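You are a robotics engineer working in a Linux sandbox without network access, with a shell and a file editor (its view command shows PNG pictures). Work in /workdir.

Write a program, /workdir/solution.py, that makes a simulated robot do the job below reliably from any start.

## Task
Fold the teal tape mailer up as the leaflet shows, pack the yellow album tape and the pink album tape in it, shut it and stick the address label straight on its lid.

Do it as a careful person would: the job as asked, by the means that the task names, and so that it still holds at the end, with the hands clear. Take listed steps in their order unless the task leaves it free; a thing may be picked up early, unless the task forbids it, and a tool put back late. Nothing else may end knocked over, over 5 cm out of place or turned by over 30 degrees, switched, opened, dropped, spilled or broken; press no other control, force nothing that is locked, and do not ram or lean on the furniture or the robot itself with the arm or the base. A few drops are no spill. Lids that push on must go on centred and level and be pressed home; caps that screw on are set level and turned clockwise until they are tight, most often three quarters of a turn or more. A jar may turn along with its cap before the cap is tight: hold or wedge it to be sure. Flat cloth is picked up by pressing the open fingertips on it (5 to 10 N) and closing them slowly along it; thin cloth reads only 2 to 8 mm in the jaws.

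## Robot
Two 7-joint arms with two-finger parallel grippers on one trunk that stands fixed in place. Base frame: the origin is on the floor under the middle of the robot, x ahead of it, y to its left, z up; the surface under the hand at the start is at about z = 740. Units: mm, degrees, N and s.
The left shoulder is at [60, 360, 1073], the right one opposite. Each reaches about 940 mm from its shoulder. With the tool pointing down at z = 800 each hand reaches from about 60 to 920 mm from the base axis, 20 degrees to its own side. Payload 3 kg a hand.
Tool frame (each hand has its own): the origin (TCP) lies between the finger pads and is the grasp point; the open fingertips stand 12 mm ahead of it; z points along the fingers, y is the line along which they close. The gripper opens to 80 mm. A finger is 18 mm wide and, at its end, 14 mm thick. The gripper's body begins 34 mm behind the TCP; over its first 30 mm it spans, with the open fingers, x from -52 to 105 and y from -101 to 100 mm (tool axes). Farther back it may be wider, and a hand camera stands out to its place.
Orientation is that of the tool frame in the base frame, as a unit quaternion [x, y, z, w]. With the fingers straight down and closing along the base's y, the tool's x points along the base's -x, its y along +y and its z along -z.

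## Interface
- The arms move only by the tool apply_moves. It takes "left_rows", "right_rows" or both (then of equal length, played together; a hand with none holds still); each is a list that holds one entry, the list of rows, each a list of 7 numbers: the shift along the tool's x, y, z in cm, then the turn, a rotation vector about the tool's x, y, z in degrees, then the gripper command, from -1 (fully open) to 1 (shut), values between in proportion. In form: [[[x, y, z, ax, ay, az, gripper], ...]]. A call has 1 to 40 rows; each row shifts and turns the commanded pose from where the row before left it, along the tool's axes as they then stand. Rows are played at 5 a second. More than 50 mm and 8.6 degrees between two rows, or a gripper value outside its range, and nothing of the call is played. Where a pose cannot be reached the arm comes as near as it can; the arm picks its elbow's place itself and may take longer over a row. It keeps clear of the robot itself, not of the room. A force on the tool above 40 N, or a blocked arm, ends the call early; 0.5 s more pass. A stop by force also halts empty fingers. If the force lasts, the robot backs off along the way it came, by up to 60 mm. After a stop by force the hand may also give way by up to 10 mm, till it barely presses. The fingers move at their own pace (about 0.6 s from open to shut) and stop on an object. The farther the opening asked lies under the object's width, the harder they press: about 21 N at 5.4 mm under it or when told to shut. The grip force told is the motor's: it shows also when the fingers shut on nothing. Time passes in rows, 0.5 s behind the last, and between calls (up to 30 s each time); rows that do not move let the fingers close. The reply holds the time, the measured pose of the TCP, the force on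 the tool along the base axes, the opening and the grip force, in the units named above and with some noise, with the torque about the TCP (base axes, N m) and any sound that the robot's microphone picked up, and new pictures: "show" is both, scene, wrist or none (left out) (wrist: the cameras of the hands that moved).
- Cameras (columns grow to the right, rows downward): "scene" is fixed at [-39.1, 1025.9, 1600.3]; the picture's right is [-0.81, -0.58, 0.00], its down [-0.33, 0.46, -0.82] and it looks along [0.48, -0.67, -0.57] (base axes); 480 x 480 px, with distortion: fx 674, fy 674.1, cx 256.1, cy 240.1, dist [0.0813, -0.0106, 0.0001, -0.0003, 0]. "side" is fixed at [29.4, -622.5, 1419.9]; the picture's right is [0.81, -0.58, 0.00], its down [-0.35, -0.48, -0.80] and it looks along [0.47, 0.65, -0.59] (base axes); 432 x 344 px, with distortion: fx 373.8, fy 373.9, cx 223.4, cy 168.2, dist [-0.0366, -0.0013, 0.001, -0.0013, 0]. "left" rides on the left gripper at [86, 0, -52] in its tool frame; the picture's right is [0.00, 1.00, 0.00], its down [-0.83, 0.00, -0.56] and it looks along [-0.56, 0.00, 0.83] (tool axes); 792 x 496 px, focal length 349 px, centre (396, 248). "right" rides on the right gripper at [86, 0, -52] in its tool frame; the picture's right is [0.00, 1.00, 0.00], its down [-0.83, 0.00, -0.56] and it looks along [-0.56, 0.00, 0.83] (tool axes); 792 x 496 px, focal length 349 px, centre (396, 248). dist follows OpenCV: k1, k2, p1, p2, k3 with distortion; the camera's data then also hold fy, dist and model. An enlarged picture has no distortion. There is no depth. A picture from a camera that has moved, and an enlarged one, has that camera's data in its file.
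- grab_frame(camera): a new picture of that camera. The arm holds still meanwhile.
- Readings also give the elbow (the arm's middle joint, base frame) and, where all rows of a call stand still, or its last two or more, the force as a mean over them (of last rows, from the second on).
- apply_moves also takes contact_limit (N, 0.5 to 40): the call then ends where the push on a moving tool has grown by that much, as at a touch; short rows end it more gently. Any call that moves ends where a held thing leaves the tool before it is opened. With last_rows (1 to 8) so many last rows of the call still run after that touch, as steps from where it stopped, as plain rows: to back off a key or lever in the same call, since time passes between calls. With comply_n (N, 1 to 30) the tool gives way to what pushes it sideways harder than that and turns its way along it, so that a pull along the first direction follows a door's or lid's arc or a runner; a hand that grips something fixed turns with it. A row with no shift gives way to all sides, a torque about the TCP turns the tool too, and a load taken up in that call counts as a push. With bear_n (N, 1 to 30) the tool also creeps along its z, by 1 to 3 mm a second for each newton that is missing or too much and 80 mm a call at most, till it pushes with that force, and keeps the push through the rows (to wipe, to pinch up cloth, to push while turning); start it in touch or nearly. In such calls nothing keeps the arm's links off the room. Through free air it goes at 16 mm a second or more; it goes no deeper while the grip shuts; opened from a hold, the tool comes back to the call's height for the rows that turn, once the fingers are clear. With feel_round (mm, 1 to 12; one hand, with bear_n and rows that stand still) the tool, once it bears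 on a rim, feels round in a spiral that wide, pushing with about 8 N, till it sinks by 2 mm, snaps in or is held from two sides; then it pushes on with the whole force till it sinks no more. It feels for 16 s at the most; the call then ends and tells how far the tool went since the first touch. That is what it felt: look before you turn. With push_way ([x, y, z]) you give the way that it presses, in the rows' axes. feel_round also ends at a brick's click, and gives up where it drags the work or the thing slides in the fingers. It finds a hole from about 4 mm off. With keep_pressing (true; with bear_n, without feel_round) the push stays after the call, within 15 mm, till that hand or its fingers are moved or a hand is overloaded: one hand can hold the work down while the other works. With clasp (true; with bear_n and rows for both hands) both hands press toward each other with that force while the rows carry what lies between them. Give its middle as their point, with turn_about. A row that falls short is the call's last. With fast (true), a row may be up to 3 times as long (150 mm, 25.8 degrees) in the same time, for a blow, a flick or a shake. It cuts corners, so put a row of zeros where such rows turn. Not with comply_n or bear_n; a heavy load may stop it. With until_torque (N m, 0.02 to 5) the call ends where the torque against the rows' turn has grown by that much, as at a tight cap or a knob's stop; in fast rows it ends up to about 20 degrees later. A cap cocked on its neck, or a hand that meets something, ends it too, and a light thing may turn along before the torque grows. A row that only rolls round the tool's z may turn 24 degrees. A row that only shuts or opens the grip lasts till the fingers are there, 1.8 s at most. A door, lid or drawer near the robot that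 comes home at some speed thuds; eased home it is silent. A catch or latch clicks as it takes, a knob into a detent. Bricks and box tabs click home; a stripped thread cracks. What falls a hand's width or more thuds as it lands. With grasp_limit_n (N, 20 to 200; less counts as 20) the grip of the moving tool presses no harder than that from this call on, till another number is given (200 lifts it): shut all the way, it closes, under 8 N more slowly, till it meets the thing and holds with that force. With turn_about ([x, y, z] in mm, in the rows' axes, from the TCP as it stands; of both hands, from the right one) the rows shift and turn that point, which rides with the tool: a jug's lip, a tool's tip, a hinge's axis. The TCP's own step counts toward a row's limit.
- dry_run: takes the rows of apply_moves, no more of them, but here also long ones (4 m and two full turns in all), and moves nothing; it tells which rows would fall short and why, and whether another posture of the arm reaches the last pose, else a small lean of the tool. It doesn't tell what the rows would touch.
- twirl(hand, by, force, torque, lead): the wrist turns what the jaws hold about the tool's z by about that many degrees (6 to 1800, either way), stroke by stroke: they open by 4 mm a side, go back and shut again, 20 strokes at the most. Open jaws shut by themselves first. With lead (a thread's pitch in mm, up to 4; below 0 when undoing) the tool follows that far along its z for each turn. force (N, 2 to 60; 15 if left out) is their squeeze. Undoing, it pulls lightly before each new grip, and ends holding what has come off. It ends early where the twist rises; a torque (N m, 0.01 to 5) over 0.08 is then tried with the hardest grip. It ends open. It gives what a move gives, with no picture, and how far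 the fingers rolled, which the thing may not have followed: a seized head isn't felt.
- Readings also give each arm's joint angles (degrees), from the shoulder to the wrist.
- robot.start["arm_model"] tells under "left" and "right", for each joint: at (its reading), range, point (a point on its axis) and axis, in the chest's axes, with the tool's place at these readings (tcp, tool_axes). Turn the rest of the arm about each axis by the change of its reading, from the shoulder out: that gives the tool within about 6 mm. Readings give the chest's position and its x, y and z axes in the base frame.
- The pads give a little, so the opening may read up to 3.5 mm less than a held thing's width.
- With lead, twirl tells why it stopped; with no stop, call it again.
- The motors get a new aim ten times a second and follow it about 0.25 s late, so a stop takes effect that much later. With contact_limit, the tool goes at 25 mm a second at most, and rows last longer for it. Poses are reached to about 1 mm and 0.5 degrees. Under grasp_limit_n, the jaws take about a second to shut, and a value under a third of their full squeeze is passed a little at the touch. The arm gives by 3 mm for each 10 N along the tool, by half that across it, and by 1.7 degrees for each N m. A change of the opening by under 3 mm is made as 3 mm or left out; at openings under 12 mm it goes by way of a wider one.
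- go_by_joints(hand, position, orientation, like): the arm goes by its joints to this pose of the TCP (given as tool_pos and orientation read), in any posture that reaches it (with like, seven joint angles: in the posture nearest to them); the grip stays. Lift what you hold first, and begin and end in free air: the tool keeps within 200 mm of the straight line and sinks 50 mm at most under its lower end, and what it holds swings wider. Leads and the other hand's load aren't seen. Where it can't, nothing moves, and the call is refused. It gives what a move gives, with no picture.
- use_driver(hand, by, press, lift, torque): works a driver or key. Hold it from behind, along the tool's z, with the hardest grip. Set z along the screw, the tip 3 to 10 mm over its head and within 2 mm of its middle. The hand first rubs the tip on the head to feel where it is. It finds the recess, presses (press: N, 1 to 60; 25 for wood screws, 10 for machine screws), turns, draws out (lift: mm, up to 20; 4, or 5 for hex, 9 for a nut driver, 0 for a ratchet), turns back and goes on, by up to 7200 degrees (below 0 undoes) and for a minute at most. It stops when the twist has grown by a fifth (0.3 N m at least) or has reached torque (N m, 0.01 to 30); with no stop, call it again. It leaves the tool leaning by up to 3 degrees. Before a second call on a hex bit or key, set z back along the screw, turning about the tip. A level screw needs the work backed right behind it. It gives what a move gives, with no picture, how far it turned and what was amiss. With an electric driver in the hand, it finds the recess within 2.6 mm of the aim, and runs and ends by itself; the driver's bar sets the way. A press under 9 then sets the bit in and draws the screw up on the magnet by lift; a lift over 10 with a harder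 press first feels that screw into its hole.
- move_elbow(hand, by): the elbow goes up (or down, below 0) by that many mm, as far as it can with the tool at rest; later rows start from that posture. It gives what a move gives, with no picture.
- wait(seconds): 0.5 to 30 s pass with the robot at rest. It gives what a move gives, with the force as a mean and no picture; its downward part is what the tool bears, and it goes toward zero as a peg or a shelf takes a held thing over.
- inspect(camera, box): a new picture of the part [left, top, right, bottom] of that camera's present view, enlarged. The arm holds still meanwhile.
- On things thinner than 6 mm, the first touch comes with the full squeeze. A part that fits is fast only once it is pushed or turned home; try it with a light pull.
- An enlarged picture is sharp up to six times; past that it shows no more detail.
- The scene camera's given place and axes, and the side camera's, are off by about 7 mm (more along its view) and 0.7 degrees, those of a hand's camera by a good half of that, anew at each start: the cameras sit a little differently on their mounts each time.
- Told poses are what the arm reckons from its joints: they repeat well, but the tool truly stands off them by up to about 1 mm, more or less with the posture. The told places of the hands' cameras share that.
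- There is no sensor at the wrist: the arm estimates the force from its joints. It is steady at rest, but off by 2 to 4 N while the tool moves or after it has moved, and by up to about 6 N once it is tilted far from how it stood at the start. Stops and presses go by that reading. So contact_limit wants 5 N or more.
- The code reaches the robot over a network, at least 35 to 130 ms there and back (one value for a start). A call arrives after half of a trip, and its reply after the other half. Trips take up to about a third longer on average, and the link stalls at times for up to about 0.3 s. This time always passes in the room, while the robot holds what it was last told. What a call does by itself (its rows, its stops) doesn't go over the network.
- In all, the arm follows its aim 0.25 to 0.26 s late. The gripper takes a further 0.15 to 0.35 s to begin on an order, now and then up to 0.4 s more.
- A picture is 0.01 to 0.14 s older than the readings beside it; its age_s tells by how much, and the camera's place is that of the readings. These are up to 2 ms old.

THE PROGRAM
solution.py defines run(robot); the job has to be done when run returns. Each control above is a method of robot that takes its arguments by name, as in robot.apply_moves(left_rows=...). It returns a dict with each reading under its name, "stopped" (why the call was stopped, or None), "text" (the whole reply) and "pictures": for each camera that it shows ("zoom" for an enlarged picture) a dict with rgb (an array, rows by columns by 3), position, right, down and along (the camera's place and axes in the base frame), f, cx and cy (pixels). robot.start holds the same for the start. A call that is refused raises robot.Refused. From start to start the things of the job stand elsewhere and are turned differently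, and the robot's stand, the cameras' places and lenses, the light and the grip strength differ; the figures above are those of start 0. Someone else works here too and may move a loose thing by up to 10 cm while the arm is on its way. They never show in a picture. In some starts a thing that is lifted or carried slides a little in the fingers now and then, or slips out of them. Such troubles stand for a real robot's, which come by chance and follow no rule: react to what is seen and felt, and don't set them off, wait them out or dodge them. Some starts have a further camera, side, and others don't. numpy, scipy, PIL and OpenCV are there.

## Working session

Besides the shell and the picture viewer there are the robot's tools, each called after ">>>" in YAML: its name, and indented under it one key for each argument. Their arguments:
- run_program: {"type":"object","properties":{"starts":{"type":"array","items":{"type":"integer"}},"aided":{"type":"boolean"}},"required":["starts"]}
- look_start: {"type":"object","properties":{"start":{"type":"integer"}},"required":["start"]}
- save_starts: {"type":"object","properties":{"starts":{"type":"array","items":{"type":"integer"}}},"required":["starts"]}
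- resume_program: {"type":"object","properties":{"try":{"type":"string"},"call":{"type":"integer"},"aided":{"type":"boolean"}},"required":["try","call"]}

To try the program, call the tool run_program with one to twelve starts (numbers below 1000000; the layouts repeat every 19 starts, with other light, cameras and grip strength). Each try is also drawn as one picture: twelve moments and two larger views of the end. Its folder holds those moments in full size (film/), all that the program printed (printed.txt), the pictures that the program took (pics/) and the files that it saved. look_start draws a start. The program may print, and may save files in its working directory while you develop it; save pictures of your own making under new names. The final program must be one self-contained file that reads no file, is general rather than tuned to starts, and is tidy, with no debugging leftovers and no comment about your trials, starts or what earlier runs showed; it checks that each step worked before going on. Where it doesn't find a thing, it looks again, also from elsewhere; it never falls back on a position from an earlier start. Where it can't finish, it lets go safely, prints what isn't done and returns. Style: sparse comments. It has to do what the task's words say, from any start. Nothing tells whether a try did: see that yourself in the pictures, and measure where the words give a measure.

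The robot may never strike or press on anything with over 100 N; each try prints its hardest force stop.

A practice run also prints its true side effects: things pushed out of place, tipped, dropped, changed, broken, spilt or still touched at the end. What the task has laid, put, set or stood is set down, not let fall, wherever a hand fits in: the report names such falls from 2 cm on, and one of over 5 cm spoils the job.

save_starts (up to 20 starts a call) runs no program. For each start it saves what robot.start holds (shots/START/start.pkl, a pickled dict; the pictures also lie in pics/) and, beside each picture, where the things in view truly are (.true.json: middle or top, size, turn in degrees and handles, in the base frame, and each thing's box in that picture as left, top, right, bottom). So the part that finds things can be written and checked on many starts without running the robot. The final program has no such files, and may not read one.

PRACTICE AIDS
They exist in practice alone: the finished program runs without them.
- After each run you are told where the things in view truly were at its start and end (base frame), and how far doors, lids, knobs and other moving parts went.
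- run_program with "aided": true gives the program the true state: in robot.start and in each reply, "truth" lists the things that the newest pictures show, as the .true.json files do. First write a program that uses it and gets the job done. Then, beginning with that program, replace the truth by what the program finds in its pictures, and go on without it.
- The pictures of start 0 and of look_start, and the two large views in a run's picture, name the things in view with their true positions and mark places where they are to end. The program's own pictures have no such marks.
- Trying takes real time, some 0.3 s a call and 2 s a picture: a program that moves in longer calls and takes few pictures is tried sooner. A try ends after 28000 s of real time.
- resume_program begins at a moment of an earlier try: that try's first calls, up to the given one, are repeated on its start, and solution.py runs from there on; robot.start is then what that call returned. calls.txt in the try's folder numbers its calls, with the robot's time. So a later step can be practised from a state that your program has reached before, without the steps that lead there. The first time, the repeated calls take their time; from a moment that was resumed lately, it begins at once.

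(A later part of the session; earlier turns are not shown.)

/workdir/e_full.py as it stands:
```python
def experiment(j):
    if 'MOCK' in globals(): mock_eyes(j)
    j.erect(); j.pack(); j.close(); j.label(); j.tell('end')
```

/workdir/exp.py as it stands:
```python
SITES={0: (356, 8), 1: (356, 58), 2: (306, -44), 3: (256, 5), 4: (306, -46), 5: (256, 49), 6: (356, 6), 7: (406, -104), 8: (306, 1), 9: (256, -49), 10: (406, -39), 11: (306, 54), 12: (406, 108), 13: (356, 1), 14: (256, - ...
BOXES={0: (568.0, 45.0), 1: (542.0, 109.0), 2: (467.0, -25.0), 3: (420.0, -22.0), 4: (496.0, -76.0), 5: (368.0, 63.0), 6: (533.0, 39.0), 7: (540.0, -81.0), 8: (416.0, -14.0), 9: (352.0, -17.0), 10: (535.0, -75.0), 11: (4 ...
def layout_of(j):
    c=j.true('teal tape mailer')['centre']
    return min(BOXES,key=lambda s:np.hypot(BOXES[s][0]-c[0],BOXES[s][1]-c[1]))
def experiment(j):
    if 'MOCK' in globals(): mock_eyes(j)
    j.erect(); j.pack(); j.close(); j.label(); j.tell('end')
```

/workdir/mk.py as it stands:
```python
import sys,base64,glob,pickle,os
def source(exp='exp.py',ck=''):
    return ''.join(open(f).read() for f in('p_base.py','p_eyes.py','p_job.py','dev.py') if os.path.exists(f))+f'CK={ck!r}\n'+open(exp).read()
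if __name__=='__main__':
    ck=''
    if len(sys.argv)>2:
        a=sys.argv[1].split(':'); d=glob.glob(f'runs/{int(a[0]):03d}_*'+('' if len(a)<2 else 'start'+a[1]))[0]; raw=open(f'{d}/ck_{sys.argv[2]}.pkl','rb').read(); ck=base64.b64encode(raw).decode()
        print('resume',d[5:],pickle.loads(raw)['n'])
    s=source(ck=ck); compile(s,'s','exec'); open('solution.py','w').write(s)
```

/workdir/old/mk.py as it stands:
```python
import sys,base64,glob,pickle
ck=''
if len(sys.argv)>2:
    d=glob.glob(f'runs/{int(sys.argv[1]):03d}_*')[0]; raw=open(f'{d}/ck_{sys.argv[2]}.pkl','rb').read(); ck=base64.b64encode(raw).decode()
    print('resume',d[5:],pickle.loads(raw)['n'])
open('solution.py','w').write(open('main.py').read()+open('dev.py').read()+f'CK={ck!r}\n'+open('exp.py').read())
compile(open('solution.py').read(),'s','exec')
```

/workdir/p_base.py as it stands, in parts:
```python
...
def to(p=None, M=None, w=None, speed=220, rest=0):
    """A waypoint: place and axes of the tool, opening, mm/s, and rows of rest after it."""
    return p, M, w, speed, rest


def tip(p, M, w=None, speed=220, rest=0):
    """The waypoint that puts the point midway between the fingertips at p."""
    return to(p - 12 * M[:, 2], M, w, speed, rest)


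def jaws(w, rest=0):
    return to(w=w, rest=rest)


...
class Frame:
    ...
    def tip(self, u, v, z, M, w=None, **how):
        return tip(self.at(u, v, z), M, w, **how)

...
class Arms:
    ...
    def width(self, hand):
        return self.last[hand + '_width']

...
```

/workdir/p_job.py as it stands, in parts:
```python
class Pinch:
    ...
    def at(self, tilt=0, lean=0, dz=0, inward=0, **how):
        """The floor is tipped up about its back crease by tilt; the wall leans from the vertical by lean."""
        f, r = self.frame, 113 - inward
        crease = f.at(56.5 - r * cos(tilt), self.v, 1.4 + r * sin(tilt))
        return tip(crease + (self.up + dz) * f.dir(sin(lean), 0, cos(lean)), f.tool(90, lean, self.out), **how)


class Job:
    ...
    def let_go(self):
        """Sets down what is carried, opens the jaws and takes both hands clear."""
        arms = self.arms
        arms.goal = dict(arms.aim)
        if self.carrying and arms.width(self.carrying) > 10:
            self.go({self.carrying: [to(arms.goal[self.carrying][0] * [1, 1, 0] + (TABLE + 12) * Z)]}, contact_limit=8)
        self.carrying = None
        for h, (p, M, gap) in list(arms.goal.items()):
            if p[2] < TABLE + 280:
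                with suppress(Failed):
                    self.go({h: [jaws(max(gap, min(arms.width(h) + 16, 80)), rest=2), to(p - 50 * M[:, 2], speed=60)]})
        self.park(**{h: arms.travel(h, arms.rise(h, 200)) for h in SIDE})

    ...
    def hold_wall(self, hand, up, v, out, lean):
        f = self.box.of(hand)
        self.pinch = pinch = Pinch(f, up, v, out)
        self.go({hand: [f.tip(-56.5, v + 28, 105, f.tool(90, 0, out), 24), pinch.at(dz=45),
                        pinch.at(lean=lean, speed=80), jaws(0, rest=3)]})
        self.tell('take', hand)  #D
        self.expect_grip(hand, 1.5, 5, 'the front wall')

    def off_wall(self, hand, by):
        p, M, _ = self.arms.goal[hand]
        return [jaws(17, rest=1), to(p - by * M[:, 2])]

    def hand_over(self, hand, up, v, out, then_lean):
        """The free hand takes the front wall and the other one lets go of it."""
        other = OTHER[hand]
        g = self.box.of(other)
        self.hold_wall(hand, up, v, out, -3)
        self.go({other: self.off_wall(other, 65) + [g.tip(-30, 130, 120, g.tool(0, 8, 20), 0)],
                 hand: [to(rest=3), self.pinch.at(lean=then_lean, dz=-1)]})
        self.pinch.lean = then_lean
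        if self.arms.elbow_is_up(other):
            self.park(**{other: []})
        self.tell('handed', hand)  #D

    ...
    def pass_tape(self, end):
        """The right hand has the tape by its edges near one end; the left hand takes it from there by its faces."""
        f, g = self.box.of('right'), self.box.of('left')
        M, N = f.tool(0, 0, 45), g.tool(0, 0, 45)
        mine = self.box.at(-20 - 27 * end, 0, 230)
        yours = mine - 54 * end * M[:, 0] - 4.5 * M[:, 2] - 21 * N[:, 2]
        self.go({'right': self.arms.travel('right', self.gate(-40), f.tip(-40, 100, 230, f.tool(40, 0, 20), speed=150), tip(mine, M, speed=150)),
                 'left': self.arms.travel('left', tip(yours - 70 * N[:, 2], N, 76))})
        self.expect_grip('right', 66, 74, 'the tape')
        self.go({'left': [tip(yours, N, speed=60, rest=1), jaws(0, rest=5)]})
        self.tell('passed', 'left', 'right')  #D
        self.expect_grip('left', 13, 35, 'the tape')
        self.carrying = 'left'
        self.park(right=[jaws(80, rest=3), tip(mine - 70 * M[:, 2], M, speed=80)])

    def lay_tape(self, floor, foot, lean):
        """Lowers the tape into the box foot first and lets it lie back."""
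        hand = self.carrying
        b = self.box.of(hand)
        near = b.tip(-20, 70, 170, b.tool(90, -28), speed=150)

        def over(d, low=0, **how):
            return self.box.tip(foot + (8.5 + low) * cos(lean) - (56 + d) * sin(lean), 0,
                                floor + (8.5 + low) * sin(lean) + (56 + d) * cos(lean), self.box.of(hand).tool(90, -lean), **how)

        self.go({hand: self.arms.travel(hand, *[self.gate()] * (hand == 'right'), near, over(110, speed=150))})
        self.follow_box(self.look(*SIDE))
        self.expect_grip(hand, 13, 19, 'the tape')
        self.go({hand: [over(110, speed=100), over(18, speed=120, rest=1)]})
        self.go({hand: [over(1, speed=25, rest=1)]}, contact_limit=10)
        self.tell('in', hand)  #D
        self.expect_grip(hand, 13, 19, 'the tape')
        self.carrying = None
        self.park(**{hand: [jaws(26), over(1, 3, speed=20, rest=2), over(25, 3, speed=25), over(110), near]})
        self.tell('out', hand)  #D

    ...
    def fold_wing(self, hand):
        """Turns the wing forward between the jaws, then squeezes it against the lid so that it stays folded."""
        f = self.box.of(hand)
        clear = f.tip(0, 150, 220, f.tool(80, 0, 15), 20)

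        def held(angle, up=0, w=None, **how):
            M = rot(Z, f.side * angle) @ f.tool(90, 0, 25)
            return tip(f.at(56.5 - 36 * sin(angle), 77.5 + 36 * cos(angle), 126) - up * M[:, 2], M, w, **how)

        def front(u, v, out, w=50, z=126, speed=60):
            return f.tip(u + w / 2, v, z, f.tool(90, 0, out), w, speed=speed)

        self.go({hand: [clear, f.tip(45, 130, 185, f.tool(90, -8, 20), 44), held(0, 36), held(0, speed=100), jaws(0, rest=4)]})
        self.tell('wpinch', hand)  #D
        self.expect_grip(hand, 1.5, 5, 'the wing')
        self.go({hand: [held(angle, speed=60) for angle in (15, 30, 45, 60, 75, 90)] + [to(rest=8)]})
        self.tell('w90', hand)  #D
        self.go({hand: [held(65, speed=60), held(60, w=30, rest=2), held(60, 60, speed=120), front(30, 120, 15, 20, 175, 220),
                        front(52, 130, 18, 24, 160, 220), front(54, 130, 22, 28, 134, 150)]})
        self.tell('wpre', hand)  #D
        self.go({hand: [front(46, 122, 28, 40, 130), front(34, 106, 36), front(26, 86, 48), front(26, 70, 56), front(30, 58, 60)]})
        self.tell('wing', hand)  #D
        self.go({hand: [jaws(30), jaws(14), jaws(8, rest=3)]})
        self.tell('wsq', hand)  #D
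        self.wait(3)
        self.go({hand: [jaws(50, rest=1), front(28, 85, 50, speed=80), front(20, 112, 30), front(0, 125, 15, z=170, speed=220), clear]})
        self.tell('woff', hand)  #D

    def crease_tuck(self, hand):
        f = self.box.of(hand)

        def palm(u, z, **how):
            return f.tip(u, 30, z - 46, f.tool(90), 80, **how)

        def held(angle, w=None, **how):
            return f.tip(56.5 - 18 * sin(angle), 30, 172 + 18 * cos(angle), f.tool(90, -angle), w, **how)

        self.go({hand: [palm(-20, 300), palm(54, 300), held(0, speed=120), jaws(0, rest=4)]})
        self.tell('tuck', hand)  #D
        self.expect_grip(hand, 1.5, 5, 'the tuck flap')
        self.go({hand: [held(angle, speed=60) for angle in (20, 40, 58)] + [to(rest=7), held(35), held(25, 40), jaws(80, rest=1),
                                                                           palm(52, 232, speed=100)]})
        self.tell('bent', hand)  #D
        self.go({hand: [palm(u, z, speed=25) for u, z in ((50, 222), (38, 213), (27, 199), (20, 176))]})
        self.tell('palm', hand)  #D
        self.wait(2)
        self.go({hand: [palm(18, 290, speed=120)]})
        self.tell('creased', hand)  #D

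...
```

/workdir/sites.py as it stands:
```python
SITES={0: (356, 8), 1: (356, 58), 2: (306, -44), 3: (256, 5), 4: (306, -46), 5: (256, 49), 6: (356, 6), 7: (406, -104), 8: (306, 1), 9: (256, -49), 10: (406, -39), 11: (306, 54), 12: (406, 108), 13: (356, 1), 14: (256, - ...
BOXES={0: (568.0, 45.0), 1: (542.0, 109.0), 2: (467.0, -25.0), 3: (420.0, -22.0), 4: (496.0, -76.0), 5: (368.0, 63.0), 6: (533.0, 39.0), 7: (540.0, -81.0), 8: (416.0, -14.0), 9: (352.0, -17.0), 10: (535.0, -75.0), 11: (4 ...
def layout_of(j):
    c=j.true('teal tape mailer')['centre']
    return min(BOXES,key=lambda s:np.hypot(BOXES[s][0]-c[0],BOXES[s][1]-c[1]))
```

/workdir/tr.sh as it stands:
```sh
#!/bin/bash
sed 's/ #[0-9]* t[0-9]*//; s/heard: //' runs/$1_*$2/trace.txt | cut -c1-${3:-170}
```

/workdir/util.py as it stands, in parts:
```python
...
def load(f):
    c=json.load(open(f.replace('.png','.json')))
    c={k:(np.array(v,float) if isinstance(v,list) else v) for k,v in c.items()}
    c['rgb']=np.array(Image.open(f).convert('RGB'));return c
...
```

```bash
cd /workdir && ./tr.sh 107 187 220 | sed -n 1,45p; cat jl2.py
```

```text
  > the mat 0.72 (265,660,0)
  > the flat mailer 0.99 (445,58,8) err(-1.7,-1.1,-0.2)
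  > the mat again 0.75 (260,668,0)
  > the label 1.00 (341,410,-3) err(-1.5,-0.2,0.1)
  > close flat mailer 0.90 (446,58,8) err(-1.6,-1.0,-0.3)
  > final flat mailer 0.99 (446,58,8) err(-1.7,-1.3,-0.3)
hold L(100,22,7.4) F(1,7,20) w80.1 box(2,1,2) y0 t0
push R(-128,-25,-0.1) F(-11,-1,1) w0.0 box(2,1,2) y0 t0
shove R(-106,-25,82.2) F(-7,-2,-1) w0.0 box(8,0,27) y0 t27 bw=26 fw=7
hop R(-109,-60,12.6) F(-2,1,0) w44.2 box(2,0,7) y0 t5 bw=5
scoop R(-52,-60,114.9) F(-5,-1,-0) w44.5 box(14,1,37) y0 t38 bw=36 fw=5 lid=2
pinch L(100,22,8.0) F(1,4,21) w80.1 R(-57,-60,90.0) F(6,2,1) w2.9 box(10,1,34) y0 t32 bw=30 fw=20 lid=3
stood L(99,22,7.4) F(1,3,19) w80.1 R(-57,-60,33.2) F(-0,-3,14) w2.9 box(1,0,1) y0 t0 fw=89
slid R(-56,-60,35.2) F(1,0,1) w2.9 box(1,1,2) y0 t1 bw=8 fw=88
[ck slid #32]
lid L(210,35,5.1) F(-0,1,8) w50.2 box(1,1,2) y0 t1 bw=2 fw=88 lid=-2
T100 R(63,-60,143.0) F(-3,-3,11) w2.9 box(66,1,57) y0 t99 bw=99 fw=-31
off R(65,-60,142.7) F(-3,-2,10) w2.9 box(67,1,57) y0 t99 bw=99 fw=-32
T138 R(152,-60,109.3) F(-1,-0,6) w2.9 box(98,1,41) y0 t137 bw=136 fw=-25
turned R(-56,-60,35.7) F(-2,0,2) w2.6 box(1,1,3) y0 t1 bw=66 fw=88
  > back wall 66 0.97
[ck turned #39]
be L(62,105,39.1) F(1,-2,-2) w80.1 box(1,1,3) y0 t1 bw=66 fw=88
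be1 L(-3,91,39.6) F(4,0,-3) w60.1 box(0,1,3) y0 t1 bw=89 fw=89 lbe=66
be140 L(35,70,44.5) F(0,-2,-2) w0.0 box(2,0,3) y-1 t1 bw=66 fw=88 lbe=127 llw=12
bef L(0,110,89.3) F(1,-2,-2) w0.0 box(2,0,3) y-1 t1 fw=88 lbe=73 llw=12
take L(-57,69,23.9) F(2,-1,-2) w2.9 box(0,1,3) y0 t1 bw=67 fw=87 lbe=73
  ! 46 stopped in row 5 (left hand): the force on the tool passed its limit at 51 N (the readings
handed L(-62,69,24.1) F(-0,-2,4) w2.9 box(-3,-4,14) y-2 t6 fw=79 lbe=72 low=2 lwt=4
[ck handed #47]
be R(62,-104,38.3) F(0,-1,2) w79.6 box(-3,-4,14) y-2 t6 bw=65 fw=79 lbe=72 lfe=2 low=2 lwt=3 row=-4
be1 R(-3,-90,39.6) F(2,-4,2) w60.1 box(-5,-5,13) y-3 t5 bw=75 fw=79 lbe=72 lfe=2 low=2 lwt=3 rbe=71 rfe=-3 row=-2
be140 R(36,-69,44.4) F(-2,-1,-1) w0.0 box(-2,-2,12) y-1 t5 bw=69 fw=79 lbe=72 lfe=2 low=2 lwt=2 rbe=145 row=-2
bef R(1,-109,88.5) F(1,1,-1) w0.0 box(-2,-3,12) y-1 t5 fw=79 lbe=72 lfe=2 low=2 lwt=2 rbe=82 row=-2
fe R(-26,-64,39.4) F(-1,-2,-0) w0.0 box(-2,-2,10) y-1 t4 bw=68 fw=79 lbe=72 lfe=2 low=3 rbe=82 rfe=141 row=-2
fef R(2,-110,89.1) F(-1,0,-1) w0.0 box(-2,-3,10) y-1 t4 fw=79 lbe=72 lfe=2 low=3 rbe=82 rfe=80 row=-2
tilt R(-46,-171,106.2) F(-1,-0,0) w0.0 L(-20,69,102.4) F(1,0,0) w2.9 box(16,-3,50) y0 t45 bw=67 fw=64 lbe=72 lfe=2 low=2 rfe=80 row=-2
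l100 R(51,-83,121.1) F(-1,-5,-1) w0.0 box(20,0,50) y3 t45 fw=63 lbe=72 lfe=2 low=2 rbe=120 rfe=116 riw=2 row=101 rwt=6
flat R(-18,-195,158.0) F(-0,0,-1) w0.0 L(-61,69,22.2) F(1,-2,1) w2.9 box(-2,-3,8) y-1 t4 bw=62 fw=80 lbe=72 low=2 rfe=80 row=53
[ck raised #60]
u97 R(51,-31,203.3) F(2,-0,-2) w0.0 L(-61,69,23.6) F(1,-2,-1) w2.9 box(-2,-2,9) y-1 t4 BW=91.9 bw=92 fw=81 lbe=72 lid=4 llw=12 low=2
lean7 L(-55,68,26.7) F(-3,-2,6) w2.9 box(0,-2,9) y-1 t4 BW=91.8 bw=92 fw=92 lbe=72 lid=7 llw=4 low=3
square L(-54,69,26.6) F(-0,-3,7) w2.9 box(0,-2,9) y-1 t4 BW=91.5 bw=92 fw=92 lbe=73 llw=9 low=3
r90 R(-6,-122,108.6) F(-1,-2,-0) w35.9 box(0,-2,9) y-1 t4 fw=92 lbe=73 low=3 rbe=89 rfe=89 riw=2 row=86 rwt=3
hooked R(1,-75,26.7) F(-2,-1,7) w35.9 box(2,0,6) y0 t3 tab(53.7,10.1)o89.8 BW=91.4 bw=91 fw=91 lbe=74 low=2 riw=83 row=90 rwt=70
import pickle,sys,glob,numpy as np
d=glob.glob(f'runs/{sys.argv[1]}_start{sys.argv[2]}')[0]; L=pickle.load(open(d+'/log.pkl','rb'))
a,b=int(sys.argv[3]),int(sys.argv[4])
for i,(k,kw,o) in list(enumerate(L,1))[a-1:b]:
    print(i,k[:5],o['clock'],*[h[0].upper()+str(np.round(o[h+'_tool_pos']).astype(int).tolist())+str(np.round(o[h+'_joint angles']).astype(int).tolist()).replace(' ','')+'F'+str(np.round(o[h+'_force']).astype(int).tolist()).replace(' ','') for h in('left','right')],(o['stopped'] or '')[:150])
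```

```bash
cd /workdir && python3 jl2.py 107 187 38 49; python3 - <<'E'
import pickle
L=pickle.load(open('/workdir/runs/107_start187/log.pkl','rb'))
for i in range(40,48):
    k,kw,o=L[i]
    if o['stopped']: print(i,o['text']); print({q:len(v[0]) for q,v in kw.items() if q.endswith('rows')})
E
ls runs/107_start187 runs/107_start187/film; sed -n 40,50p runs/107_start187/calls.txt | cut -c1-200
```

```text
38 apply 115.1 L[357, 125, 774][-70,81,63,156,-123,48,0]F[-2,0,2] R[415, -46, 789][-55,84,63,141,-128,33,48]F[2,-4,2] 
39 apply 119.7 L[358, 125, 774][-70,81,62,156,-124,48,1]F[1,-1,2] R[455, -22, 796][-46,82,72,134,-108,51,92]F[-2,-1,-1] 
40 wait 123.3 L[358, 125, 774][-70,81,62,156,-124,48,1]F[1,-1,1] R[455, -23, 795][-46,82,71,134,-108,51,92]F[-2,-1,-1] 
41 apply 124.8 L[358, 125, 774][-70,81,62,156,-123,48,0]F[1,0,1] R[422, -62, 840][-56,76,77,142,-90,50,85]F[1,1,-1] 
42 apply 128.4 L[358, 125, 774][-70,81,62,156,-124,48,0]F[0,-1,0] R[395, -18, 791][-46,80,70,139,-100,48,94]F[-1,-2,0] 
43 wait 132.0 L[358, 125, 774][-70,81,62,156,-124,48,0]F[0,0,0] R[395, -18, 791][-46,80,70,139,-100,48,94]F[-1,-2,0] 
44 apply 133.3 L[358, 125, 774][-70,81,62,156,-124,48,0]F[1,-1,0] R[423, -63, 840][-56,76,77,142,-89,50,84]F[-1,0,-1] 
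45 apply 135.5 L[405, 125, 853][-68,82,80,144,-68,62,-21]F[1,0,0] R[374, -118, 858][-52,60,88,148,-80,73,69]F[-1,0,0] 
46 apply 139.9 L[406, 127, 853][-69,83,80,144,-68,61,-21]F[2,5,0] R[471, -36, 872][-51,76,81,135,-89,52,59]F[-1,-5,-1] 
47 wait 142.6 L[406, 127, 853][-68,83,80,144,-68,62,-21]F[2,4,0] R[471, -36, 872][-51,76,81,135,-89,52,59]F[-1,-4,0] 
48 apply 144.6 L[405, 126, 853][-68,82,80,144,-68,62,-21]F[-1,0,-1] R[403, -145, 910][-67,64,95,149,-71,69,70]F[0,1,-1] 
49 apply 147.1 L[358, 125, 773][-69,80,62,155,-122,47,1]F[1,-2,1] R[403, -144, 910][-67,64,95,149,-70,70,70]F[0,0,-1] 
runs/107_start187:
calls.txt
ck_closed.pkl
ck_crease_tuck.pkl
ck_first.pkl
ck_fold_wing.pkl
ck_handed.pkl
ck_hookedleft.pkl
ck_hookedright.pkl
ck_label.pkl
ck_laid.pkl
ck_packed.pkl
ck_raised.pkl
ck_raised2.pkl
ck_shut_lid.pkl
ck_slid.pkl
ck_tray.pkl
ck_turned.pkl
film
film.png
log.pkl
pics
printed.txt
snaps.pkl
solution.py
trace.txt

runs/107_start187/film:
00_0s.png
01_22s.png
02_46s.png
03_77s.png
04_103s.png
05_135s.png
06_174s.png
07_220s.png
08_276s.png
09_347s.png
10_436s.png
11_522s.png
40 84.8 s apply_moves
41 87.2 s apply_moves
42 92.3 s apply_moves
43 96.0 s wait
44 97.4 s apply_moves
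45 102.8 s apply_moves
46 104.8 s apply_moves
47 109.8 s apply_moves
48 113.2 s apply_moves
49 115.1 s apply_moves
50 119.7 s apply_moves
```

```bash
cd /workdir && python3 jl2.py 107 187 26 38; python3 - <<'E'
import pickle
L=pickle.load(open('/workdir/runs/107_start187/log.pkl','rb'))
for i in range(len(L)):
    k,kw,o=L[i]
    if o['stopped'] and '51 N' in o['stopped']: print(i,o['text']); print({q:len(v[0]) for q,v in kw.items() if q.endswith('rows')})
E
cat kin.py | head -60; sed -n 1,80p mock.py
```

```text
26 apply 71.5 L[431, 311, 1032][-92,80,116,147,-62,95,13]F[1,0,-3] R[578, -9, 860][-21,78,79,88,-58,89,-28]F[-1,0,6] 
27 wait 77.1 L[431, 311, 1032][-92,80,116,147,-62,95,13]F[1,0,-3] R[578, -9, 860][-21,78,79,88,-58,89,-28]F[0,-1,6] 
28 apply 81.6 L[432, 310, 1032][-92,80,116,146,-62,95,13]F[0,0,-3] R[365, -9, 788][-31,70,73,136,-87,64,10]F[-2,0,2] 
29 apply 84.8 L[480, 163, 789][-73,83,62,141,-109,30,16]F[1,-2,-2] R[365, -9, 788][-31,70,73,136,-87,64,10]F[0,1,-1] 
30 apply 87.2 L[415, 149, 789][-77,84,59,150,-120,32,25]F[4,0,-3] R[365, -9, 788][-31,70,73,136,-87,64,10]F[-2,-2,0] 
31 apply 92.3 L[454, 126, 796][-66,82,70,144,-108,50,81]F[0,-2,-2] R[365, -9, 788][-32,70,73,135,-87,64,11]F[0,-1,-1] 
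32 wait 96.0 L[454, 126, 796][-65,82,70,144,-108,50,81]F[0,-2,-2] R[365, -9, 788][-32,70,73,135,-87,64,11]F[0,-1,-1] 
33 apply 97.4 L[421, 165, 841][-76,79,78,151,-89,56,71]F[1,-2,-2] R[365, -9, 788][-32,70,73,135,-87,64,11]F[0,0,-1] 
34 apply 102.8 L[363, 125, 775][-69,82,64,153,-110,49,-5]F[2,-1,-2] R[364, -9, 788][-32,70,73,136,-88,64,10]F[-3,0,-1] 
35 apply 104.8 L[360, 118, 792][-70,82,67,154,-109,49,-4]F[5,0,1] R[362, -14, 823][-31,67,78,136,-80,71,10]F[-5,-1,-1] stopped in row 5 (left hand): the force on the tool passed its limit at 51 N (the readings are from after the stop); the commanded pose is now the mea
36 apply 109.8 L[357, 125, 775][-70,81,63,156,-123,48,0]F[0,-2,4] R[394, -84, 870][-61,69,81,147,-72,48,78]F[0,1,-1] 
37 apply 113.2 L[357, 125, 775][-70,81,63,156,-123,48,0]F[0,-3,3] R[480, -60, 788][-54,82,63,133,-117,27,36]F[0,-1,2] 
38 apply 115.1 L[357, 125, 774][-70,81,63,156,-123,48,0]F[-2,0,2] R[415, -46, 789][-55,84,63,141,-128,33,48]F[2,-4,2] 
34 clock: 104.8
left_tool_pos: [360.4, 117.5, 791.7]
left_orientation: [0.696, 0.689, -0.125, 0.157]
left_force: [5.4, -0.1, 1.2]
left_moment: [0.26, 0.74, 0.3]
left_width: 2.9
left_grip_force: 34.8
left_joint angles: [-69.7, 81.7, 66.7, 154.3, -108.7, 49.3, -4.4]
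left_elbow: [241.0, 631.1, 1086.0]
right_tool_pos: [362.4, -14.0, 822.7]
right_orientation: [0.706, -0.706, 0.038, 0.029]
right_force: [-5.2, -1.3, -0.6]
right_moment: [-0.71, -0.46, 0.21]
right_width: 3.1
right_grip_force: 35.1
right_joint angles: [-31.2, 66.7, 78.4, 135.5, -80.5, 71.1, 9.6]
right_elbow: [356.1, -445.2, 1182.8]
left joints allow a turn about the tool's z of: [290.0, -130.0]
right joints allow a turn about the tool's z of: [110.0, -210.0]
chest position: [-0.2, -0.1, 1072.9]
chest axes: [[1.0, -0.0002, 0.0001], [0.0002, 1.0, 0.0001], [-0.0001, -0.0001, 1.0]]
stops so far: 1, the hardest at 51 N
stopped in row 5 (left hand): the force on the tool passed its limit at 51 N (the readings are from after the stop); the commanded pose is now the measured one
{'right_rows': 16, 'left_rows': 16}
import numpy as np,pickle
from scipy.spatial.transform import Rotation as R
S=pickle.load(open('/workdir/shots/0/start.pkl','rb'))
def rodr(a,t):
    K=np.array([[0,-a[2],a[1]],[a[2],0,-a[0]],[-a[1],a[0],0]]);return np.eye(3)+np.sin(t)*K+(1-np.cos(t))*K@K
class Kin:
    def __init__(s,h,start=S):
        m=start['arm_model'][h];s.at=np.array(m['at']);s.rng=np.array(m['range']);c=np.array([0,0,1073.])
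        s.P=np.array(m['point'])+c;s.A=np.array(m['axis']);s.A/=np.linalg.norm(s.A,axis=1)[:,None]
        s.tcp=np.array(m['tcp'])+c;s.T=R.from_matrix(np.array(m['tool_axes']).T).as_matrix()
    def fk(s,q):
        M=np.eye(3);t=np.zeros(3);P=[];A=[]
        for i in range(7):
            P.append(M@s.P[i]+t);A.append(M@s.A[i])
            Q=rodr(s.A[i],np.radians(q[i]-s.at[i]));t=t+M@(s.P[i]-Q@s.P[i]);M=M@Q
        return M@s.tcp+t,M@s.T,np.array(P),np.array(A)
    def ik(s,p,M,q,it=60,q0=None):
        q=np.array(q,float)
        for _ in range(it):
            x,N,P,A=s.fk(q);e=np.r_[(p-x)/300,R.from_matrix(M@N.T).as_rotvec()]
            if np.linalg.norm(e)<1e-4:break
            J=np.r_[np.cross(A,x-P).T/300,A.T]
            m=np.minimum(q-s.rng[:,0],s.rng[:,1]-q);w=np.clip(m/25,0.02,1)
            Jw=J*w;d=w*(Jw.T@np.linalg.solve(Jw@Jw.T+1e-4*np.eye(6),e))
            d*=min(1,0.3/np.abs(d).max());q=np.clip(q+np.degrees(d),s.rng[:,0],s.rng[:,1])
        return q,np.linalg.norm(e)
    def track(s,p,M,q,n=12):
        x,N,_,_=s.fk(q);rv=R.from_matrix(M@N.T).as_rotvec()
        for k in range(1,n+1): q,e=s.ik(x+(p-x)*k/n,R.from_rotvec(rv*k/n).as_matrix()@N,q,25)
        return q,e
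def lower(K,q,by):
    p,M,P,A=K.fk(q);z0=P[3][2];q=np.array(q,float)
    for _ in range(400):
        x,N,P,A=K.fk(q)
        if (P[3][2]-z0)*np.sign(by)>=abs(by): break
        J=np.r_[np.cross(A,x-P).T/300,A.T];n=np.linalg.svd(J)[2][-1]
        g=np.cross(A[:3],P[3]-P[:3])@n[:3] if False else sum(n[i]*np.cross(A[i],P[3]-P[i]) for i in range(3))
        s=np.sign(g[2]*by) if abs(g[2])>40 or by>0 else np.sign(g[1]*K.P[0,1])
        r,e=K.ik(p,M,q+s*n*1.5,20)
        if e>1e-3: break
        q=r
    return q
import pickle,sys,numpy as np
from geo import *
from lay import things,R2
from mk import source
import os
GAIN=float(os.environ.get('GAIN',3))
PICK={0:(776,-370),6:(776,-370),7:(826,-470),10:(826,-420),11:(726,-320),12:(826,-270),13:(776,-370),16:(676,-320),18:(776,-370)}
MAIL={1:(786,435,-90),2:(711,331,-90),7:(797,268,-86),10:(808,342,-90),11:(726,430,-91),12:(796,485,-90),14:(696,285,-90),16:(672,430,-87),17:(715,430,-90)}
def world(s):
    T=things(s)
    if s in PICK: T['pickup leaflet']=dict(name='pickup leaflet',centre=[*PICK[s],873],yaw=90)
    if s in MAIL: T['mailer leaflet']=dict(name='mailer leaflet',centre=[*MAIL[s][:2],873],yaw=MAIL[s][2])
    return T
def obstacles(s):
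    T=world(s);O={}
    def put(n,P,t):
        P=np.array(P,float);O[n]=np.c_[P[:,:2]@R2(t['yaw']).T+t['centre'][:2],P[:,2]]
    for n,t in T.items():
        if 'leaflet' in n:
            k=1
            put(n[:6],[(a,k*b,z) for a in(-210,210) for b,z in((-96,740),(-90,740),(70,1005),(96,1005))],t)
            put(n[:4]+'sup',[(a,k*b,z) for a in(-162,162) for b,z in((-96,740),(96,740),(50,960))],t)
        elif n in('label feeder','tape holder') or 'album' in n:
            a,c=t['size'][:2]
            if t['tilt']==90: c=t['size'][2]
            put(n[:8],boxp((-a/2,a/2),(-c/2,c/2),t['foot_top_z']),t)
    if 'label fe' not in O:
        t=T['address label']; put('label fe',boxp((-60,60),(-20,98),(740,815)),t)
    px,py=T['pickup leaflet']['centre'][:2]
    O['tubes']=boxp((px-320,px-155),(py-280,py-110),(740,838))
    O['stand']=boxp((-100,165),(-450,450),(600,762))
    return O,T
def follow(K,q,p,M,g=3,m0=17):
    for it in range(8):
        x,N,P,A=K.fk(q);e=np.r_[(p-x)/300,R.from_matrix(M@N.T).as_rotvec()]
        if it and np.linalg.norm(e)<3e-4: break
        J=np.r_[np.cross(A,x-P).T/300,A.T];lo,hi=q-K.rng[:,0],K.rng[:,1]-q
        z=g*(np.maximum(0,1-lo/m0)-np.maximum(0,1-hi/m0))*(it==0)
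        w=np.where((np.minimum(lo,hi)<1e-6)&(it>0),.02,1);Jw=J*w
        Ji=w[:,None]*Jw.T@np.linalg.inv(Jw@Jw.T+1e-5*np.eye(6))
        d=np.degrees(Ji@e)+z-Ji@J@z
        q=np.clip(q+d*min(1,20/(np.abs(d).max()+1e-9)),K.rng[:,0],K.rng[:,1])
    return q,np.linalg.norm(e)
class Mock:
    Refused=Exception
    def __init__(s,layout,every=2):
        s.start=pickle.load(open(f'/workdir/shots/{layout}/start.pkl','rb'));s.O,s.T=obstacles(layout);s.start['truth']=list(s.T.values())
        s.K={h:Kin(h,s.start) for h in('left','right')};s.q={h:k.at.copy() for h,k in s.K.items()};s.w={h:80 for h in s.K}
        s.cmd={h:(np.array(s.start[h+'_tool_pos']),R.from_quat(s.start[h+'_orientation']).as_matrix()) for h in s.K}
        s.t=0;s.log=[];s.every=every;s.tag='';s.extra={};s.layout=layout
    def reply(s):
        r=dict(stopped=None,text='',clock=s.t,truth=s.start['truth'],pictures={})
        for h in s.K:
            p,M=s.cmd[h];r.update({h+'_tool_pos':p,h+'_orientation':R.from_matrix(M).as_quat(),h+'_width':max(s.w[h],2.8),h+'_force':[0,0,0],h+'_joint angles':s.q[h]})
        return r
    def apply_moves(s,**k):
        rows={h:k[h+'_rows'][0] for h in s.K if h+'_rows' in k};n=len(next(iter(rows.values())));worst={}
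        def note(key,v,what):
            if v<worst.get(key,(1e9,))[0]: worst[key]=(v,what)
        A={h:arm(s.K[h],s.q[h],s.w[h]) for h in s.K}
        for i in range(n):
            for h,rr in rows.items():
                p,M=s.cmd[h];r=np.array(rr[i]);s.w[h]=40*(1-r[6]);K=s.K[h];q=s.q[h]
                if not r[:6].any(): continue
                for part in(.5,1):
                    s.cmd[h]=(p+M@r[:3]*10*part,M@R.from_rotvec(r[3:6]*part,degrees=True).as_matrix());q,e=follow(K,q,*s.cmd[h],g=GAIN)
                if e>4e-3:
                    note('reach'+h[0].upper(),-e*300,'');q2,e2=K.ik(*s.cmd[h],np.r_[-50,70,72,135,-85,55,s.q[h][6]],80)
                    if e2<e and e>.03: q=q2
                s.q[h]=q
                d=np.linalg.norm(s.cmd[h][0]-210*s.cmd[h][1][:,2]-K.P[0]*[1,1,0]-[0,0,1073]);note('near'+h[0].upper(),d-276,'')
                m=np.minimum(s.q[h]-s.K[h].rng[:,0],s.K[h].rng[:,1]-s.q[h]);note(h[0].upper(),m.min()*3,f'j{m.argmin()+1}')
            if i%s.every==0 or i==n-1:
                for h in rows:
                    A[h]=arm(s.K[h],s.q[h],s.w[h])
                    for o,P in {**s.O,**s.extra}.items():
                        c=closest({n_:v for n_,v in A[h].items() if not(n_[0]=='f' and o in('yellow a','pink alb','label fe') and s.free)},{o:P},30)
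                        if len(c)>1: note(h[0].upper()+':'+o,c[0],c[1])
                    z=min((v[:,2].min()-740,n_) for n_,v in A[h].items() if n_[0]!='f');note('table'+h[0].upper(),z[0],z[1])
                c=closest(A['left'],A['right'],40)
```

View /workdir/runs/107_start187/film/04_103s.png

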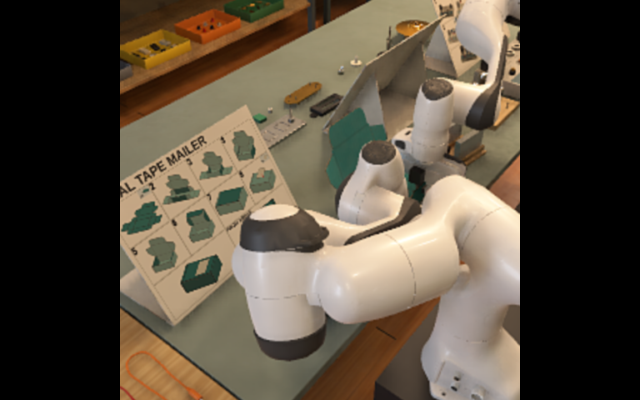

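```bash
cd /workdir && python3 - <<'E'
import pickle,glob,numpy as np
res={}
for d in sorted(glob.glob('runs/107_*')):
    L=pickle.load(open(d+'/log.pkl','rb'))
    g={'left':None,'right':None}
    for i,(k,kw,o) in enumerate(L):
        if k!='apply_moves': continue
        hs=[h for h in g if h+'_rows' in kw]
        only=[]
        for h in hs:
            R=np.array(kw[h+'_rows'][0])
            for j,r in enumerate(R):
                if g[h] is not None and abs(r[6]-g[h])>1e-6 and np.abs(r[:6]).max()<1e-6: only.append((h[0],j,round(40*(1-g[h])),round(40*(1-r[6])),bool(np.abs(r[:6]).max()==0)))
                g[h]=r[6]
        if only and i and not o['stopped']:
            n=len(R); extra=o['clock']-L[i-1][2]['clock']-n*.2
            res.setdefault((len(hs),tuple(x[2:4] for x in only)),[]).append(round(extra,1))
for k,v in res.items(): print(k,v[:24])
E
```

```text
(2, ((0, 19),)) [0.9]
(1, ((24, 0),)) [1.4, 1.4, 1.5, 1.3, 1.3, 1.3, 1.3, 1.4, 1.4, 1.4, 1.4, 1.4, 1.4, 1.4, 1.3, 1.4, 1.4, 1.4, 1.4, 1.4, 1.4, 1.6, 1.4, 1.4]
(2, ((0, 17),)) [1.1, 1.2, 0.8, 1.0, 1.0, 1.5, 1.0, 1.0, 1.0, 0.9, 1.0, 1.0, 1.5, 1.0, 0.8, 0.9, 1.0, 1.6, 1.0]
(1, ((0, 14),)) [0.8, 0.7, 1.1, 0.6, 0.5, 0.6, 0.6, 1.2, 1.9, 0.5, 1.7, -0.1, 2.1, 0.5, 1.5, 1.1, 0.9, 1.3, 0.6, 0.6, 0.6, 1.7, 1.0, 0.6]
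(1, ((0, 17),)) [1.2, 1.1, 0.9, 1.7, 0.8, 1.8, 0.9, 1.7, 0.8, 1.7, 1.3, 1.8, 1.0, 0.8, 1.0, 1.1, 1.3, 1.1, 0.8, 1.7]
(1, ((80, 45),)) [2.2, 2.2, 2.6, 1.6, 2.0, 2.0, 2.0, 2.0, 1.9, 1.7, 1.9, 2.0, 2.7, 1.9, 2.0, 2.0, 2.2, 3.0, 2.0, 2.0]
(1, ((45, 0),)) [1.6, 1.9, 2.4, 1.4, 1.5, 1.7, 1.5, 1.5, 1.7, 1.7, 1.6, 1.6, 2.2, 1.5, 1.5, 1.5, 1.6, 2.4, 1.7, 1.8]
(1, ((0, 26),)) [1.0, 1.0, 1.2, 0.9, 1.0, 1.0, 1.1, 1.0, 1.2, 1.0, 0.8, 0.9, 0.9, 0.8, 1.0, 1.0, 1.0, 1.1, 0.8]
(1, ((44, 0),)) [1.6, 1.9, 1.4, 1.8, 1.6, 1.3, 1.3, 2.0, 1.4, 1.6, 1.6, 1.4, 1.8, 1.6, 1.8, 1.4, 1.8, 1.9, 1.8, 1.8]
(1, ((50, 30), (30, 14), (14, 8))) [1.5, 1.6, 1.5, 1.8, 6.4, 2.9, 1.6, 1.6, 1.6, 1.8, 2.1, 1.2, 1.2, 2.2, 2.5, 2.1, 1.4, 1.0, 1.3, 1.1]
(1, ((8, 50),)) [1.5, 1.8, 1.4, 1.1, 1.1, 1.2, 0.9, 1.1, 1.2, 1.2, 1.3, 1.7, 1.7, 1.0, 1.7, 1.7, 1.2, 1.5, 1.2, 1.5]
(1, ((80, 0),)) [1.8, 1.5, 1.6, 1.8, 1.7, 1.8, 2.2, 2.0, 1.9, 1.8]
(1, ((40, 80),)) [1.0, 0.9, 0.9, 1.1, 0.9, 0.9, 0.8, 0.8, 1.4, 1.0]
(2, ((0, 16),)) [1.0]
(2, ((16, 32),)) [-0.0]
(2, ((0, 26),)) [1.4]
```

```bash
cd /workdir && python3 - <<'E'
s=open('p_job.py').read()
def rep(a,b):
    global s
    assert s.count(a)==1,(a,s.count(a))
    s=s.replace(a,b)
rep("return [jaws(17, rest=1), to(p - by * M[:, 2])]","return [jaws(17, rest=4), to(p - by * M[:, 2])]")
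rep("hand: [to(rest=3), self.pinch.at(lean=then_lean, dz=-1)]","hand: [to(rest=6), self.pinch.at(lean=then_lean, dz=-1)]")
rep("min(arms.width(h) + 16, 80)), rest=2)","min(arms.width(h) + 16, 80)), rest=4)")
rep("pinch.at(lean=lean, speed=80), jaws(0, rest=3)]","pinch.at(lean=lean, speed=80), jaws(0, rest=4)]")
rep("[jaws(26), over(1, 3, speed=20, rest=2), over(25","[jaws(26), over(1, 3, speed=20, rest=3), over(25")
rep("right=[jaws(80, rest=3), tip(mine","right=[jaws(80, rest=4), tip(mine")
rep("held(60, w=30, rest=2)","held(60, w=30, rest=4)")
rep("[jaws(50, rest=1), front(28, 85","[jaws(50, rest=4), front(28, 85")
rep("held(25, 40), jaws(80, rest=1),","held(25, 40), jaws(80, rest=3),")
open('p_job.py','w').write(s)
E
cat sites.py e_full.py > exp.py; python3 mk.py
```

```text
(no output)
```

>>> run_program:
  starts: [186,187,171,181,182,183,184,185,188,189,190,191]
  aided: true

```text
start 186: the program ran to its end; ended at 511 s after 213 calls; force stops 0; side effects: none; picture: runs/114_start186/film.png
truly, at the start (base frame, mm): teal tape mailer middle [386.0, -57.0, 741.0], turned -97.0 degrees; yellow album tape middle [417.0, -445.0, 783.0], turned 135.0 degrees; teal tape mailer inside top [390.0, -57.0, 743.0], turned -97.0 degrees; pink album tape middle [367.0, -494.0, 783.0], turned 135.0 degrees; address label middle [274.0, 281.0, 815.0], turned -69.0 degrees; blue pole magnet middle [765.0, 28.0, 759.0], turned 90.0 degrees; blue pole magnet middle [765.0, 55.0, 759.0], turned 90.0 degrees; red pole magnet middle [765.0, 1.0, 759.0], turned 90.0 degrees; red pole magnet middle [765.0, 82.0, 759.0], turned 90.0 degrees; tape holder middle [392.0, -470.0, 751.0], turned 135.0 degrees; blue pole magnet middle [765.0, 109.0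, 759.0], turned 90.0 degrees; blue pole magnet middle [805.0, 28.0, 759.0], turned 90.0 degrees; red pole magnet middle [805.0, 55.0, 759.0], turned 90.0 degrees; pickup leaflet middle [626.0, -470.0, 873.0], turned 90.0 degrees; red pole magnet middle [805.0, 1.0, 759.0], turned 90.0 degrees; magnet block middle [785.0, 55.0, 748.0], turned 90.0 degrees
truly, at the end (base frame, mm): teal tape mailer middle [368.0, -45.0, 741.0], turned -90.0 degrees; yellow album tape middle [368.0, -44.0, 751.0], turned 91.0 degrees; pink album tape middle [369.0, -45.0, 768.0], turned 91.0 degrees; address label middle [370.0, -62.0, 802.0], turned -90.0 degrees; teal tape mailer left wall top middle [368.0, 40.0, 803.0], turned to 83.2 degrees (shut 90.0, open 0.0); teal tape mailer left lid wing middle [369.0, 30.0, 778.0], turned to 96.1 degrees (shut 90.0, open 0.0); teal tape mailer left outer wall middle [368.0, 44.0, 772.0], turned to 89.6 degrees (shut 90.0, open 0.0); teal tape mailer left inner wall middle [368.0, 37.0, 773.0], turned to 96.1 degrees (shut 90.0, open 0.0); teal tape mailer left back ear middle [399.0, 41.0, 770.0], turned to 89.5 degrees (shut 90.0, open 0.0); teal tape mailer left front ear middle [336.0, 40.0, 771.0], turned to 89.5 degrees (shut 90.0, open 0.0); teal tape mailer lid middle [369.0, -45.0, 800.0], turned to 91.5 degrees (shut 90.0, open 0.0); teal tape mailer right wall top middle [369.0, -130.0, 803.0], turned to 87.1 degrees (shut 90.0, open 0.0); mailer leaflet middle [595.0, 274.0, 873.0], turned -88.0 degrees; label feeder middle [309.0, 294.0, 777.0], turned -69.0 degrees; tape holder middle [392.0, -470.0, 751.0], turned 135.0 degrees; teal tape mailer back wall middle [424.0, -44.0, 772.0], turned to 90.9 degrees (shut 90.0,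 open 0.0)
truly, parts that move: teal tape mailer right inner wall turns from 90 (shut) to 0 (open) degrees: 0 at the start, 0 to 119.4 on the way, 92.2 at the end; teal tape mailer right wall top turns from 90 (shut) to 0 (open) degrees: 0 at the start, 0 to 87.3 on the way, 87.1 at the end; teal tape mailer right outer wall turns from 90 (shut) to 0 (open) degrees: -0 at the start, -0.8 to 100.7 on the way, 89.6 at the end; teal tape mailer right back ear turns from 90 (shut) to 0 (open) degrees: 0 at the start, 0 to 131.9 on the way, 89.5 at the end; teal tape mailer left inner wall turns from 90 (shut) to 0 (open) degrees: 0 at the start, 0 to 110.2 on the way, 96.1 at the end; teal tape mailer right front ear turns from 90 (shut) to 0 (open) degrees: -0 at the start, -0 to 143.3 on the way, 89.5 at the end; teal tape mailer left wall top turns from 90 (shut) to 0 (open) degrees: 0 at the start, 0 to 99 on the way, 83.2 at the end; teal tape mailer right lid wing turns from 90 (shut) to 0 (open) degrees: 0 at the start, -0.1 to 166.7 on the way, 96.7 at the end
end t510 box(0,-1,1) y-1 t0 lid=92 liw=96 llw=96 lwt=83 rwt=87 ~A(2,-18,62)y-91t2 ~P(1,-1,28)y90t0 ~Y(0,0,11)y90t0

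start 187: the program ran to its end; ended at 527 s after 214 calls; force stops 0; side effects: none; picture: runs/114_start187/film.png
truly, at the start (base frame, mm): teal tape mailer middle [447.0, 59.0, 741.0], turned -82.0 degrees; yellow album tape middle [433.0, -266.0, 783.0], turned 82.0 degrees; teal tape mailer inside top [451.0, 59.0, 743.0], turned -82.0 degrees; pink album tape middle [364.0, -256.0, 783.0], turned 82.0 degrees; address label middle [343.0, 410.0, 815.0], turned -93.0 degrees; teal tape mailer left inner wall middle [422.0, 243.0, 741.0], turned to 0.0 degrees (shut 90.0, open 0.0); teal tape mailer left wall top middle [426.0, 210.0, 741.0], turned to 0.0 degrees (shut 90.0, open 0.0); teal tape mailer left back ear middle [517.0, 179.0, 741.0], turned to 0.0 degrees (shut 90.0, open 0.0); label feeder middle [380.0, 408.0, 777.0], turned -93.0 degrees; teal tape mailer left outer wall middle [431.0, 177.0, 741.0], turned to -0.0 degrees (shut 90.0, open 0.0); mailer leaflet middle [661.0, 434.0, 873.0], turned -87.0 degrees; teal tape mailer left lid wing middle [605.0, 181.0, 741.0], turned to 0.0 degrees (shut 90.0, open 0.0); teal tape mailer left front ear middle [347.0, 156.0, 741.0], turned to -0.0 degrees (shut 90.0, open 0.0); teal tape mailer back wall middle [533.0, 70.0, 741.0], turned to -0.0 degrees (shut 90.0, open 0.0); teal tape mailer right inner wall middle [472.0, -126.0, 741.0], turned to 0.0 degrees (shut 90.0, open 0.0); pickup leaflet middle [676.0, -320.0, 873.0], turned 90.0 degrees
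truly, at the end (base frame, mm): teal tape mailer middle [422.0, 42.0, 741.0], turned -90.0 degrees; yellow album tape middle [419.0, 43.0, 751.0], turned 90.0 degrees; teal tape mailer inside top [426.0, 42.0, 743.0], turned -90.0 degrees; pink album tape middle [441.0, 41.0, 768.0], turned 89.0 degrees; address label middle [421.0, 23.0, 802.0], turned -90.0 degrees; teal tape mailer right wall top middle [422.0, -43.0, 803.0], turned to 82.0 degrees (shut 90.0, open 0.0); teal tape mailer left wall top middle [423.0, 128.0, 803.0], turned to 84.7 degrees (shut 90.0, open 0.0); label feeder middle [380.0, 408.0, 777.0], turned -93.0 degrees; teal tape mailer right outer wall middle [422.0, -46.0, 772.0], turned to 89.6 degrees (shut 90.0, open 0.0); teal tape mailer right lid wing middle [423.0, -31.0, 778.0], turned to 98.8 degrees (shut 90.0, open 0.0); teal tape mailer right inner wall middle [422.0, -39.0, 773.0], turned to 97.3 degrees (shut 90.0, open 0.0); teal tape mailer right front ear middle [390.0, -42.0, 771.0], turned to 89.5 degrees (shut 90.0, open 0.0); tape holder middle [399.0, -261.0, 751.0], turned 82.0 degrees; teal tape mailer right back ear middle [453.0, -43.0, 770.0], turned to 89.5 degrees (shut 90.0, open 0.0); teal tape mailer left outer wall middle [423.0, 131.0, 772.0], turned to 89.6 degrees (shut 90.0, open 0.0); teal tape mailer left front ear middle [391.0, 128.0, 771.0], turned to 89.5 degrees (shut 90.0, open 0.0)
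truly, parts that move: teal tape mailer left inner wall turns from 90 (shut) to 0 (open) degrees: 0 at the start, 0 to 115.2 on the way, 94.6 at the end; teal tape mailer left wall top turns from 90 (shut) to 0 (open) degrees: 0 at the start, 0 to 99.2 on the way, 84.7 at the end; teal tape mailer left back ear turns from 90 (shut) to 0 (open) degrees: 0 at the start, 0 to 133.8 on the way, 89.5 at the end; teal tape mailer left outer wall turns from 90 (shut) to 0 (open) degrees: -0 at the start, -0.2 to 90.4 on the way, 89.6 at the end; teal tape mailer left lid wing turns from 90 (shut) to 0 (open) degrees: 0 at the start, -3.8 to 170.2 on the way, 98.8 at the end; teal tape mailer left front ear turns from 90 (shut) to 0 (open) degrees: -0 at the start, -0 to 151.9 on the way, 89.5 at the end; teal tape mailer back wall turns from 90 (shut) to 0 (open) degrees: -0 at the start, -0 to 136.5 on the way, 90.9 at the end; teal tape mailer right inner wall turns from 90 (shut) to 0 (open) degrees: 0 at the start, 0 to 120.4 on the way, 97.3 at the end
end t526 box(2,1,1) y0 t0 lwt=85 riw=97 rlw=99 rwt=82 ~A(1,-18,62)y-90t2 ~P(21,-0,28)y89t0 ~Y(-1,2,11)y90t0

start 171: the program ran to its end; ended at 493 s after 208 calls; force stops 0; side effects: none; picture: runs/114_start171/film.png
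truly, at the start (base frame, mm): teal tape mailer middle [568.0, 45.0, 741.0], turned -91.0 degrees; yellow album tape middle [468.0, -349.0, 783.0], turned -136.0 degrees; teal tape mailer inside top [572.0, 45.0, 743.0], turned -91.0 degrees; pink album tape middle [516.0, -400.0, 783.0], turned -136.0 degrees; address label middle [470.0, 382.0, 815.0], turned -85.0 degrees; tape holder middle [492.0, -375.0, 751.0], turned -136.0 degrees; mailer leaflet middle [766.0, 390.0, 873.0], turned -88.0 degrees; teal tape mailer left inner wall middle [573.0, 231.0, 741.0], turned to 0.0 degrees (shut 90.0, open 0.0); teal tape mailer left wall top middle [572.0, 198.0, 741.0], turned to 0.0 degrees (shut 90.0, open 0.0); label feeder middle [508.0, 385.0, 777.0], turned -85.0 degrees; teal tape mailer right inner wall middle [564.0, -141.0, 741.0], turned to 0.0 degrees (shut 90.0, open 0.0); teal tape mailer left outer wall middle [571.0, 164.0, 741.0], turned to -0.0 degrees (shut 90.0, open 0.0); teal tape mailer left back ear middle [657.0, 153.0, 741.0], turned to 0.0 degrees (shut 90.0, open 0.0); preamp tube middle [520.0, -507.0, 780.0], turned -90.0 degrees; power tube middle [585.0, -507.0, 794.0], turned -90.0 degrees; teal tape mailer right wall top middle [565.0, -108.0, 741.0], turned to 0.0 degrees (shut 90.0, open 0.0)
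truly, at the end (base frame, mm): teal tape mailer middle [437.0, 5.0, 741.0], turned -89.0 degrees; yellow album tape middle [437.0, 5.0, 751.0], turned -89.0 degrees; teal tape mailer inside top [441.0, 5.0, 743.0], turned -89.0 degrees; pink album tape middle [457.0, 5.0, 768.0], turned -89.0 degrees; address label middle [436.0, -16.0, 802.0], turned -90.0 degrees; teal tape mailer left wall top middle [437.0, 90.0, 803.0], turned to 84.9 degrees (shut 90.0, open 0.0); teal tape mailer right wall top middle [438.0, -81.0, 803.0], turned to 80.4 degrees (shut 90.0, open 0.0); teal tape mailer left outer wall middle [437.0, 93.0, 772.0], turned to 89.6 degrees (shut 90.0, open 0.0); teal tape mailer left front ear middle [405.0, 89.0, 771.0], turned to 89.5 degrees (shut 90.0, open 0.0); teal tape mailer left lid wing middle [438.0, 79.0, 778.0], turned to 97.9 degrees (shut 90.0, open 0.0); teal tape mailer right outer wall middle [438.0, -84.0, 772.0], turned to 89.6 degrees (shut 90.0, open 0.0); teal tape mailer right front ear middle [406.0, -81.0, 771.0], turned to 89.5 degrees (shut 90.0, open 0.0); teal tape mailer left inner wall middle [437.0, 86.0, 773.0], turned to 94.4 degrees (shut 90.0, open 0.0); teal tape mailer right lid wing middle [439.0, -70.0, 778.0], turned to 97.2 degrees (shut 90.0, open 0.0); teal tape mailer right inner wall middle [438.0, -77.0, 774.0], turned to 98.8 degrees (shut 90.0, open 0.0); teal tape mailer left back ear middle [468.0, 90.0, 770.0], turned to 89.5 degrees (shut 90.0, open 0.0)
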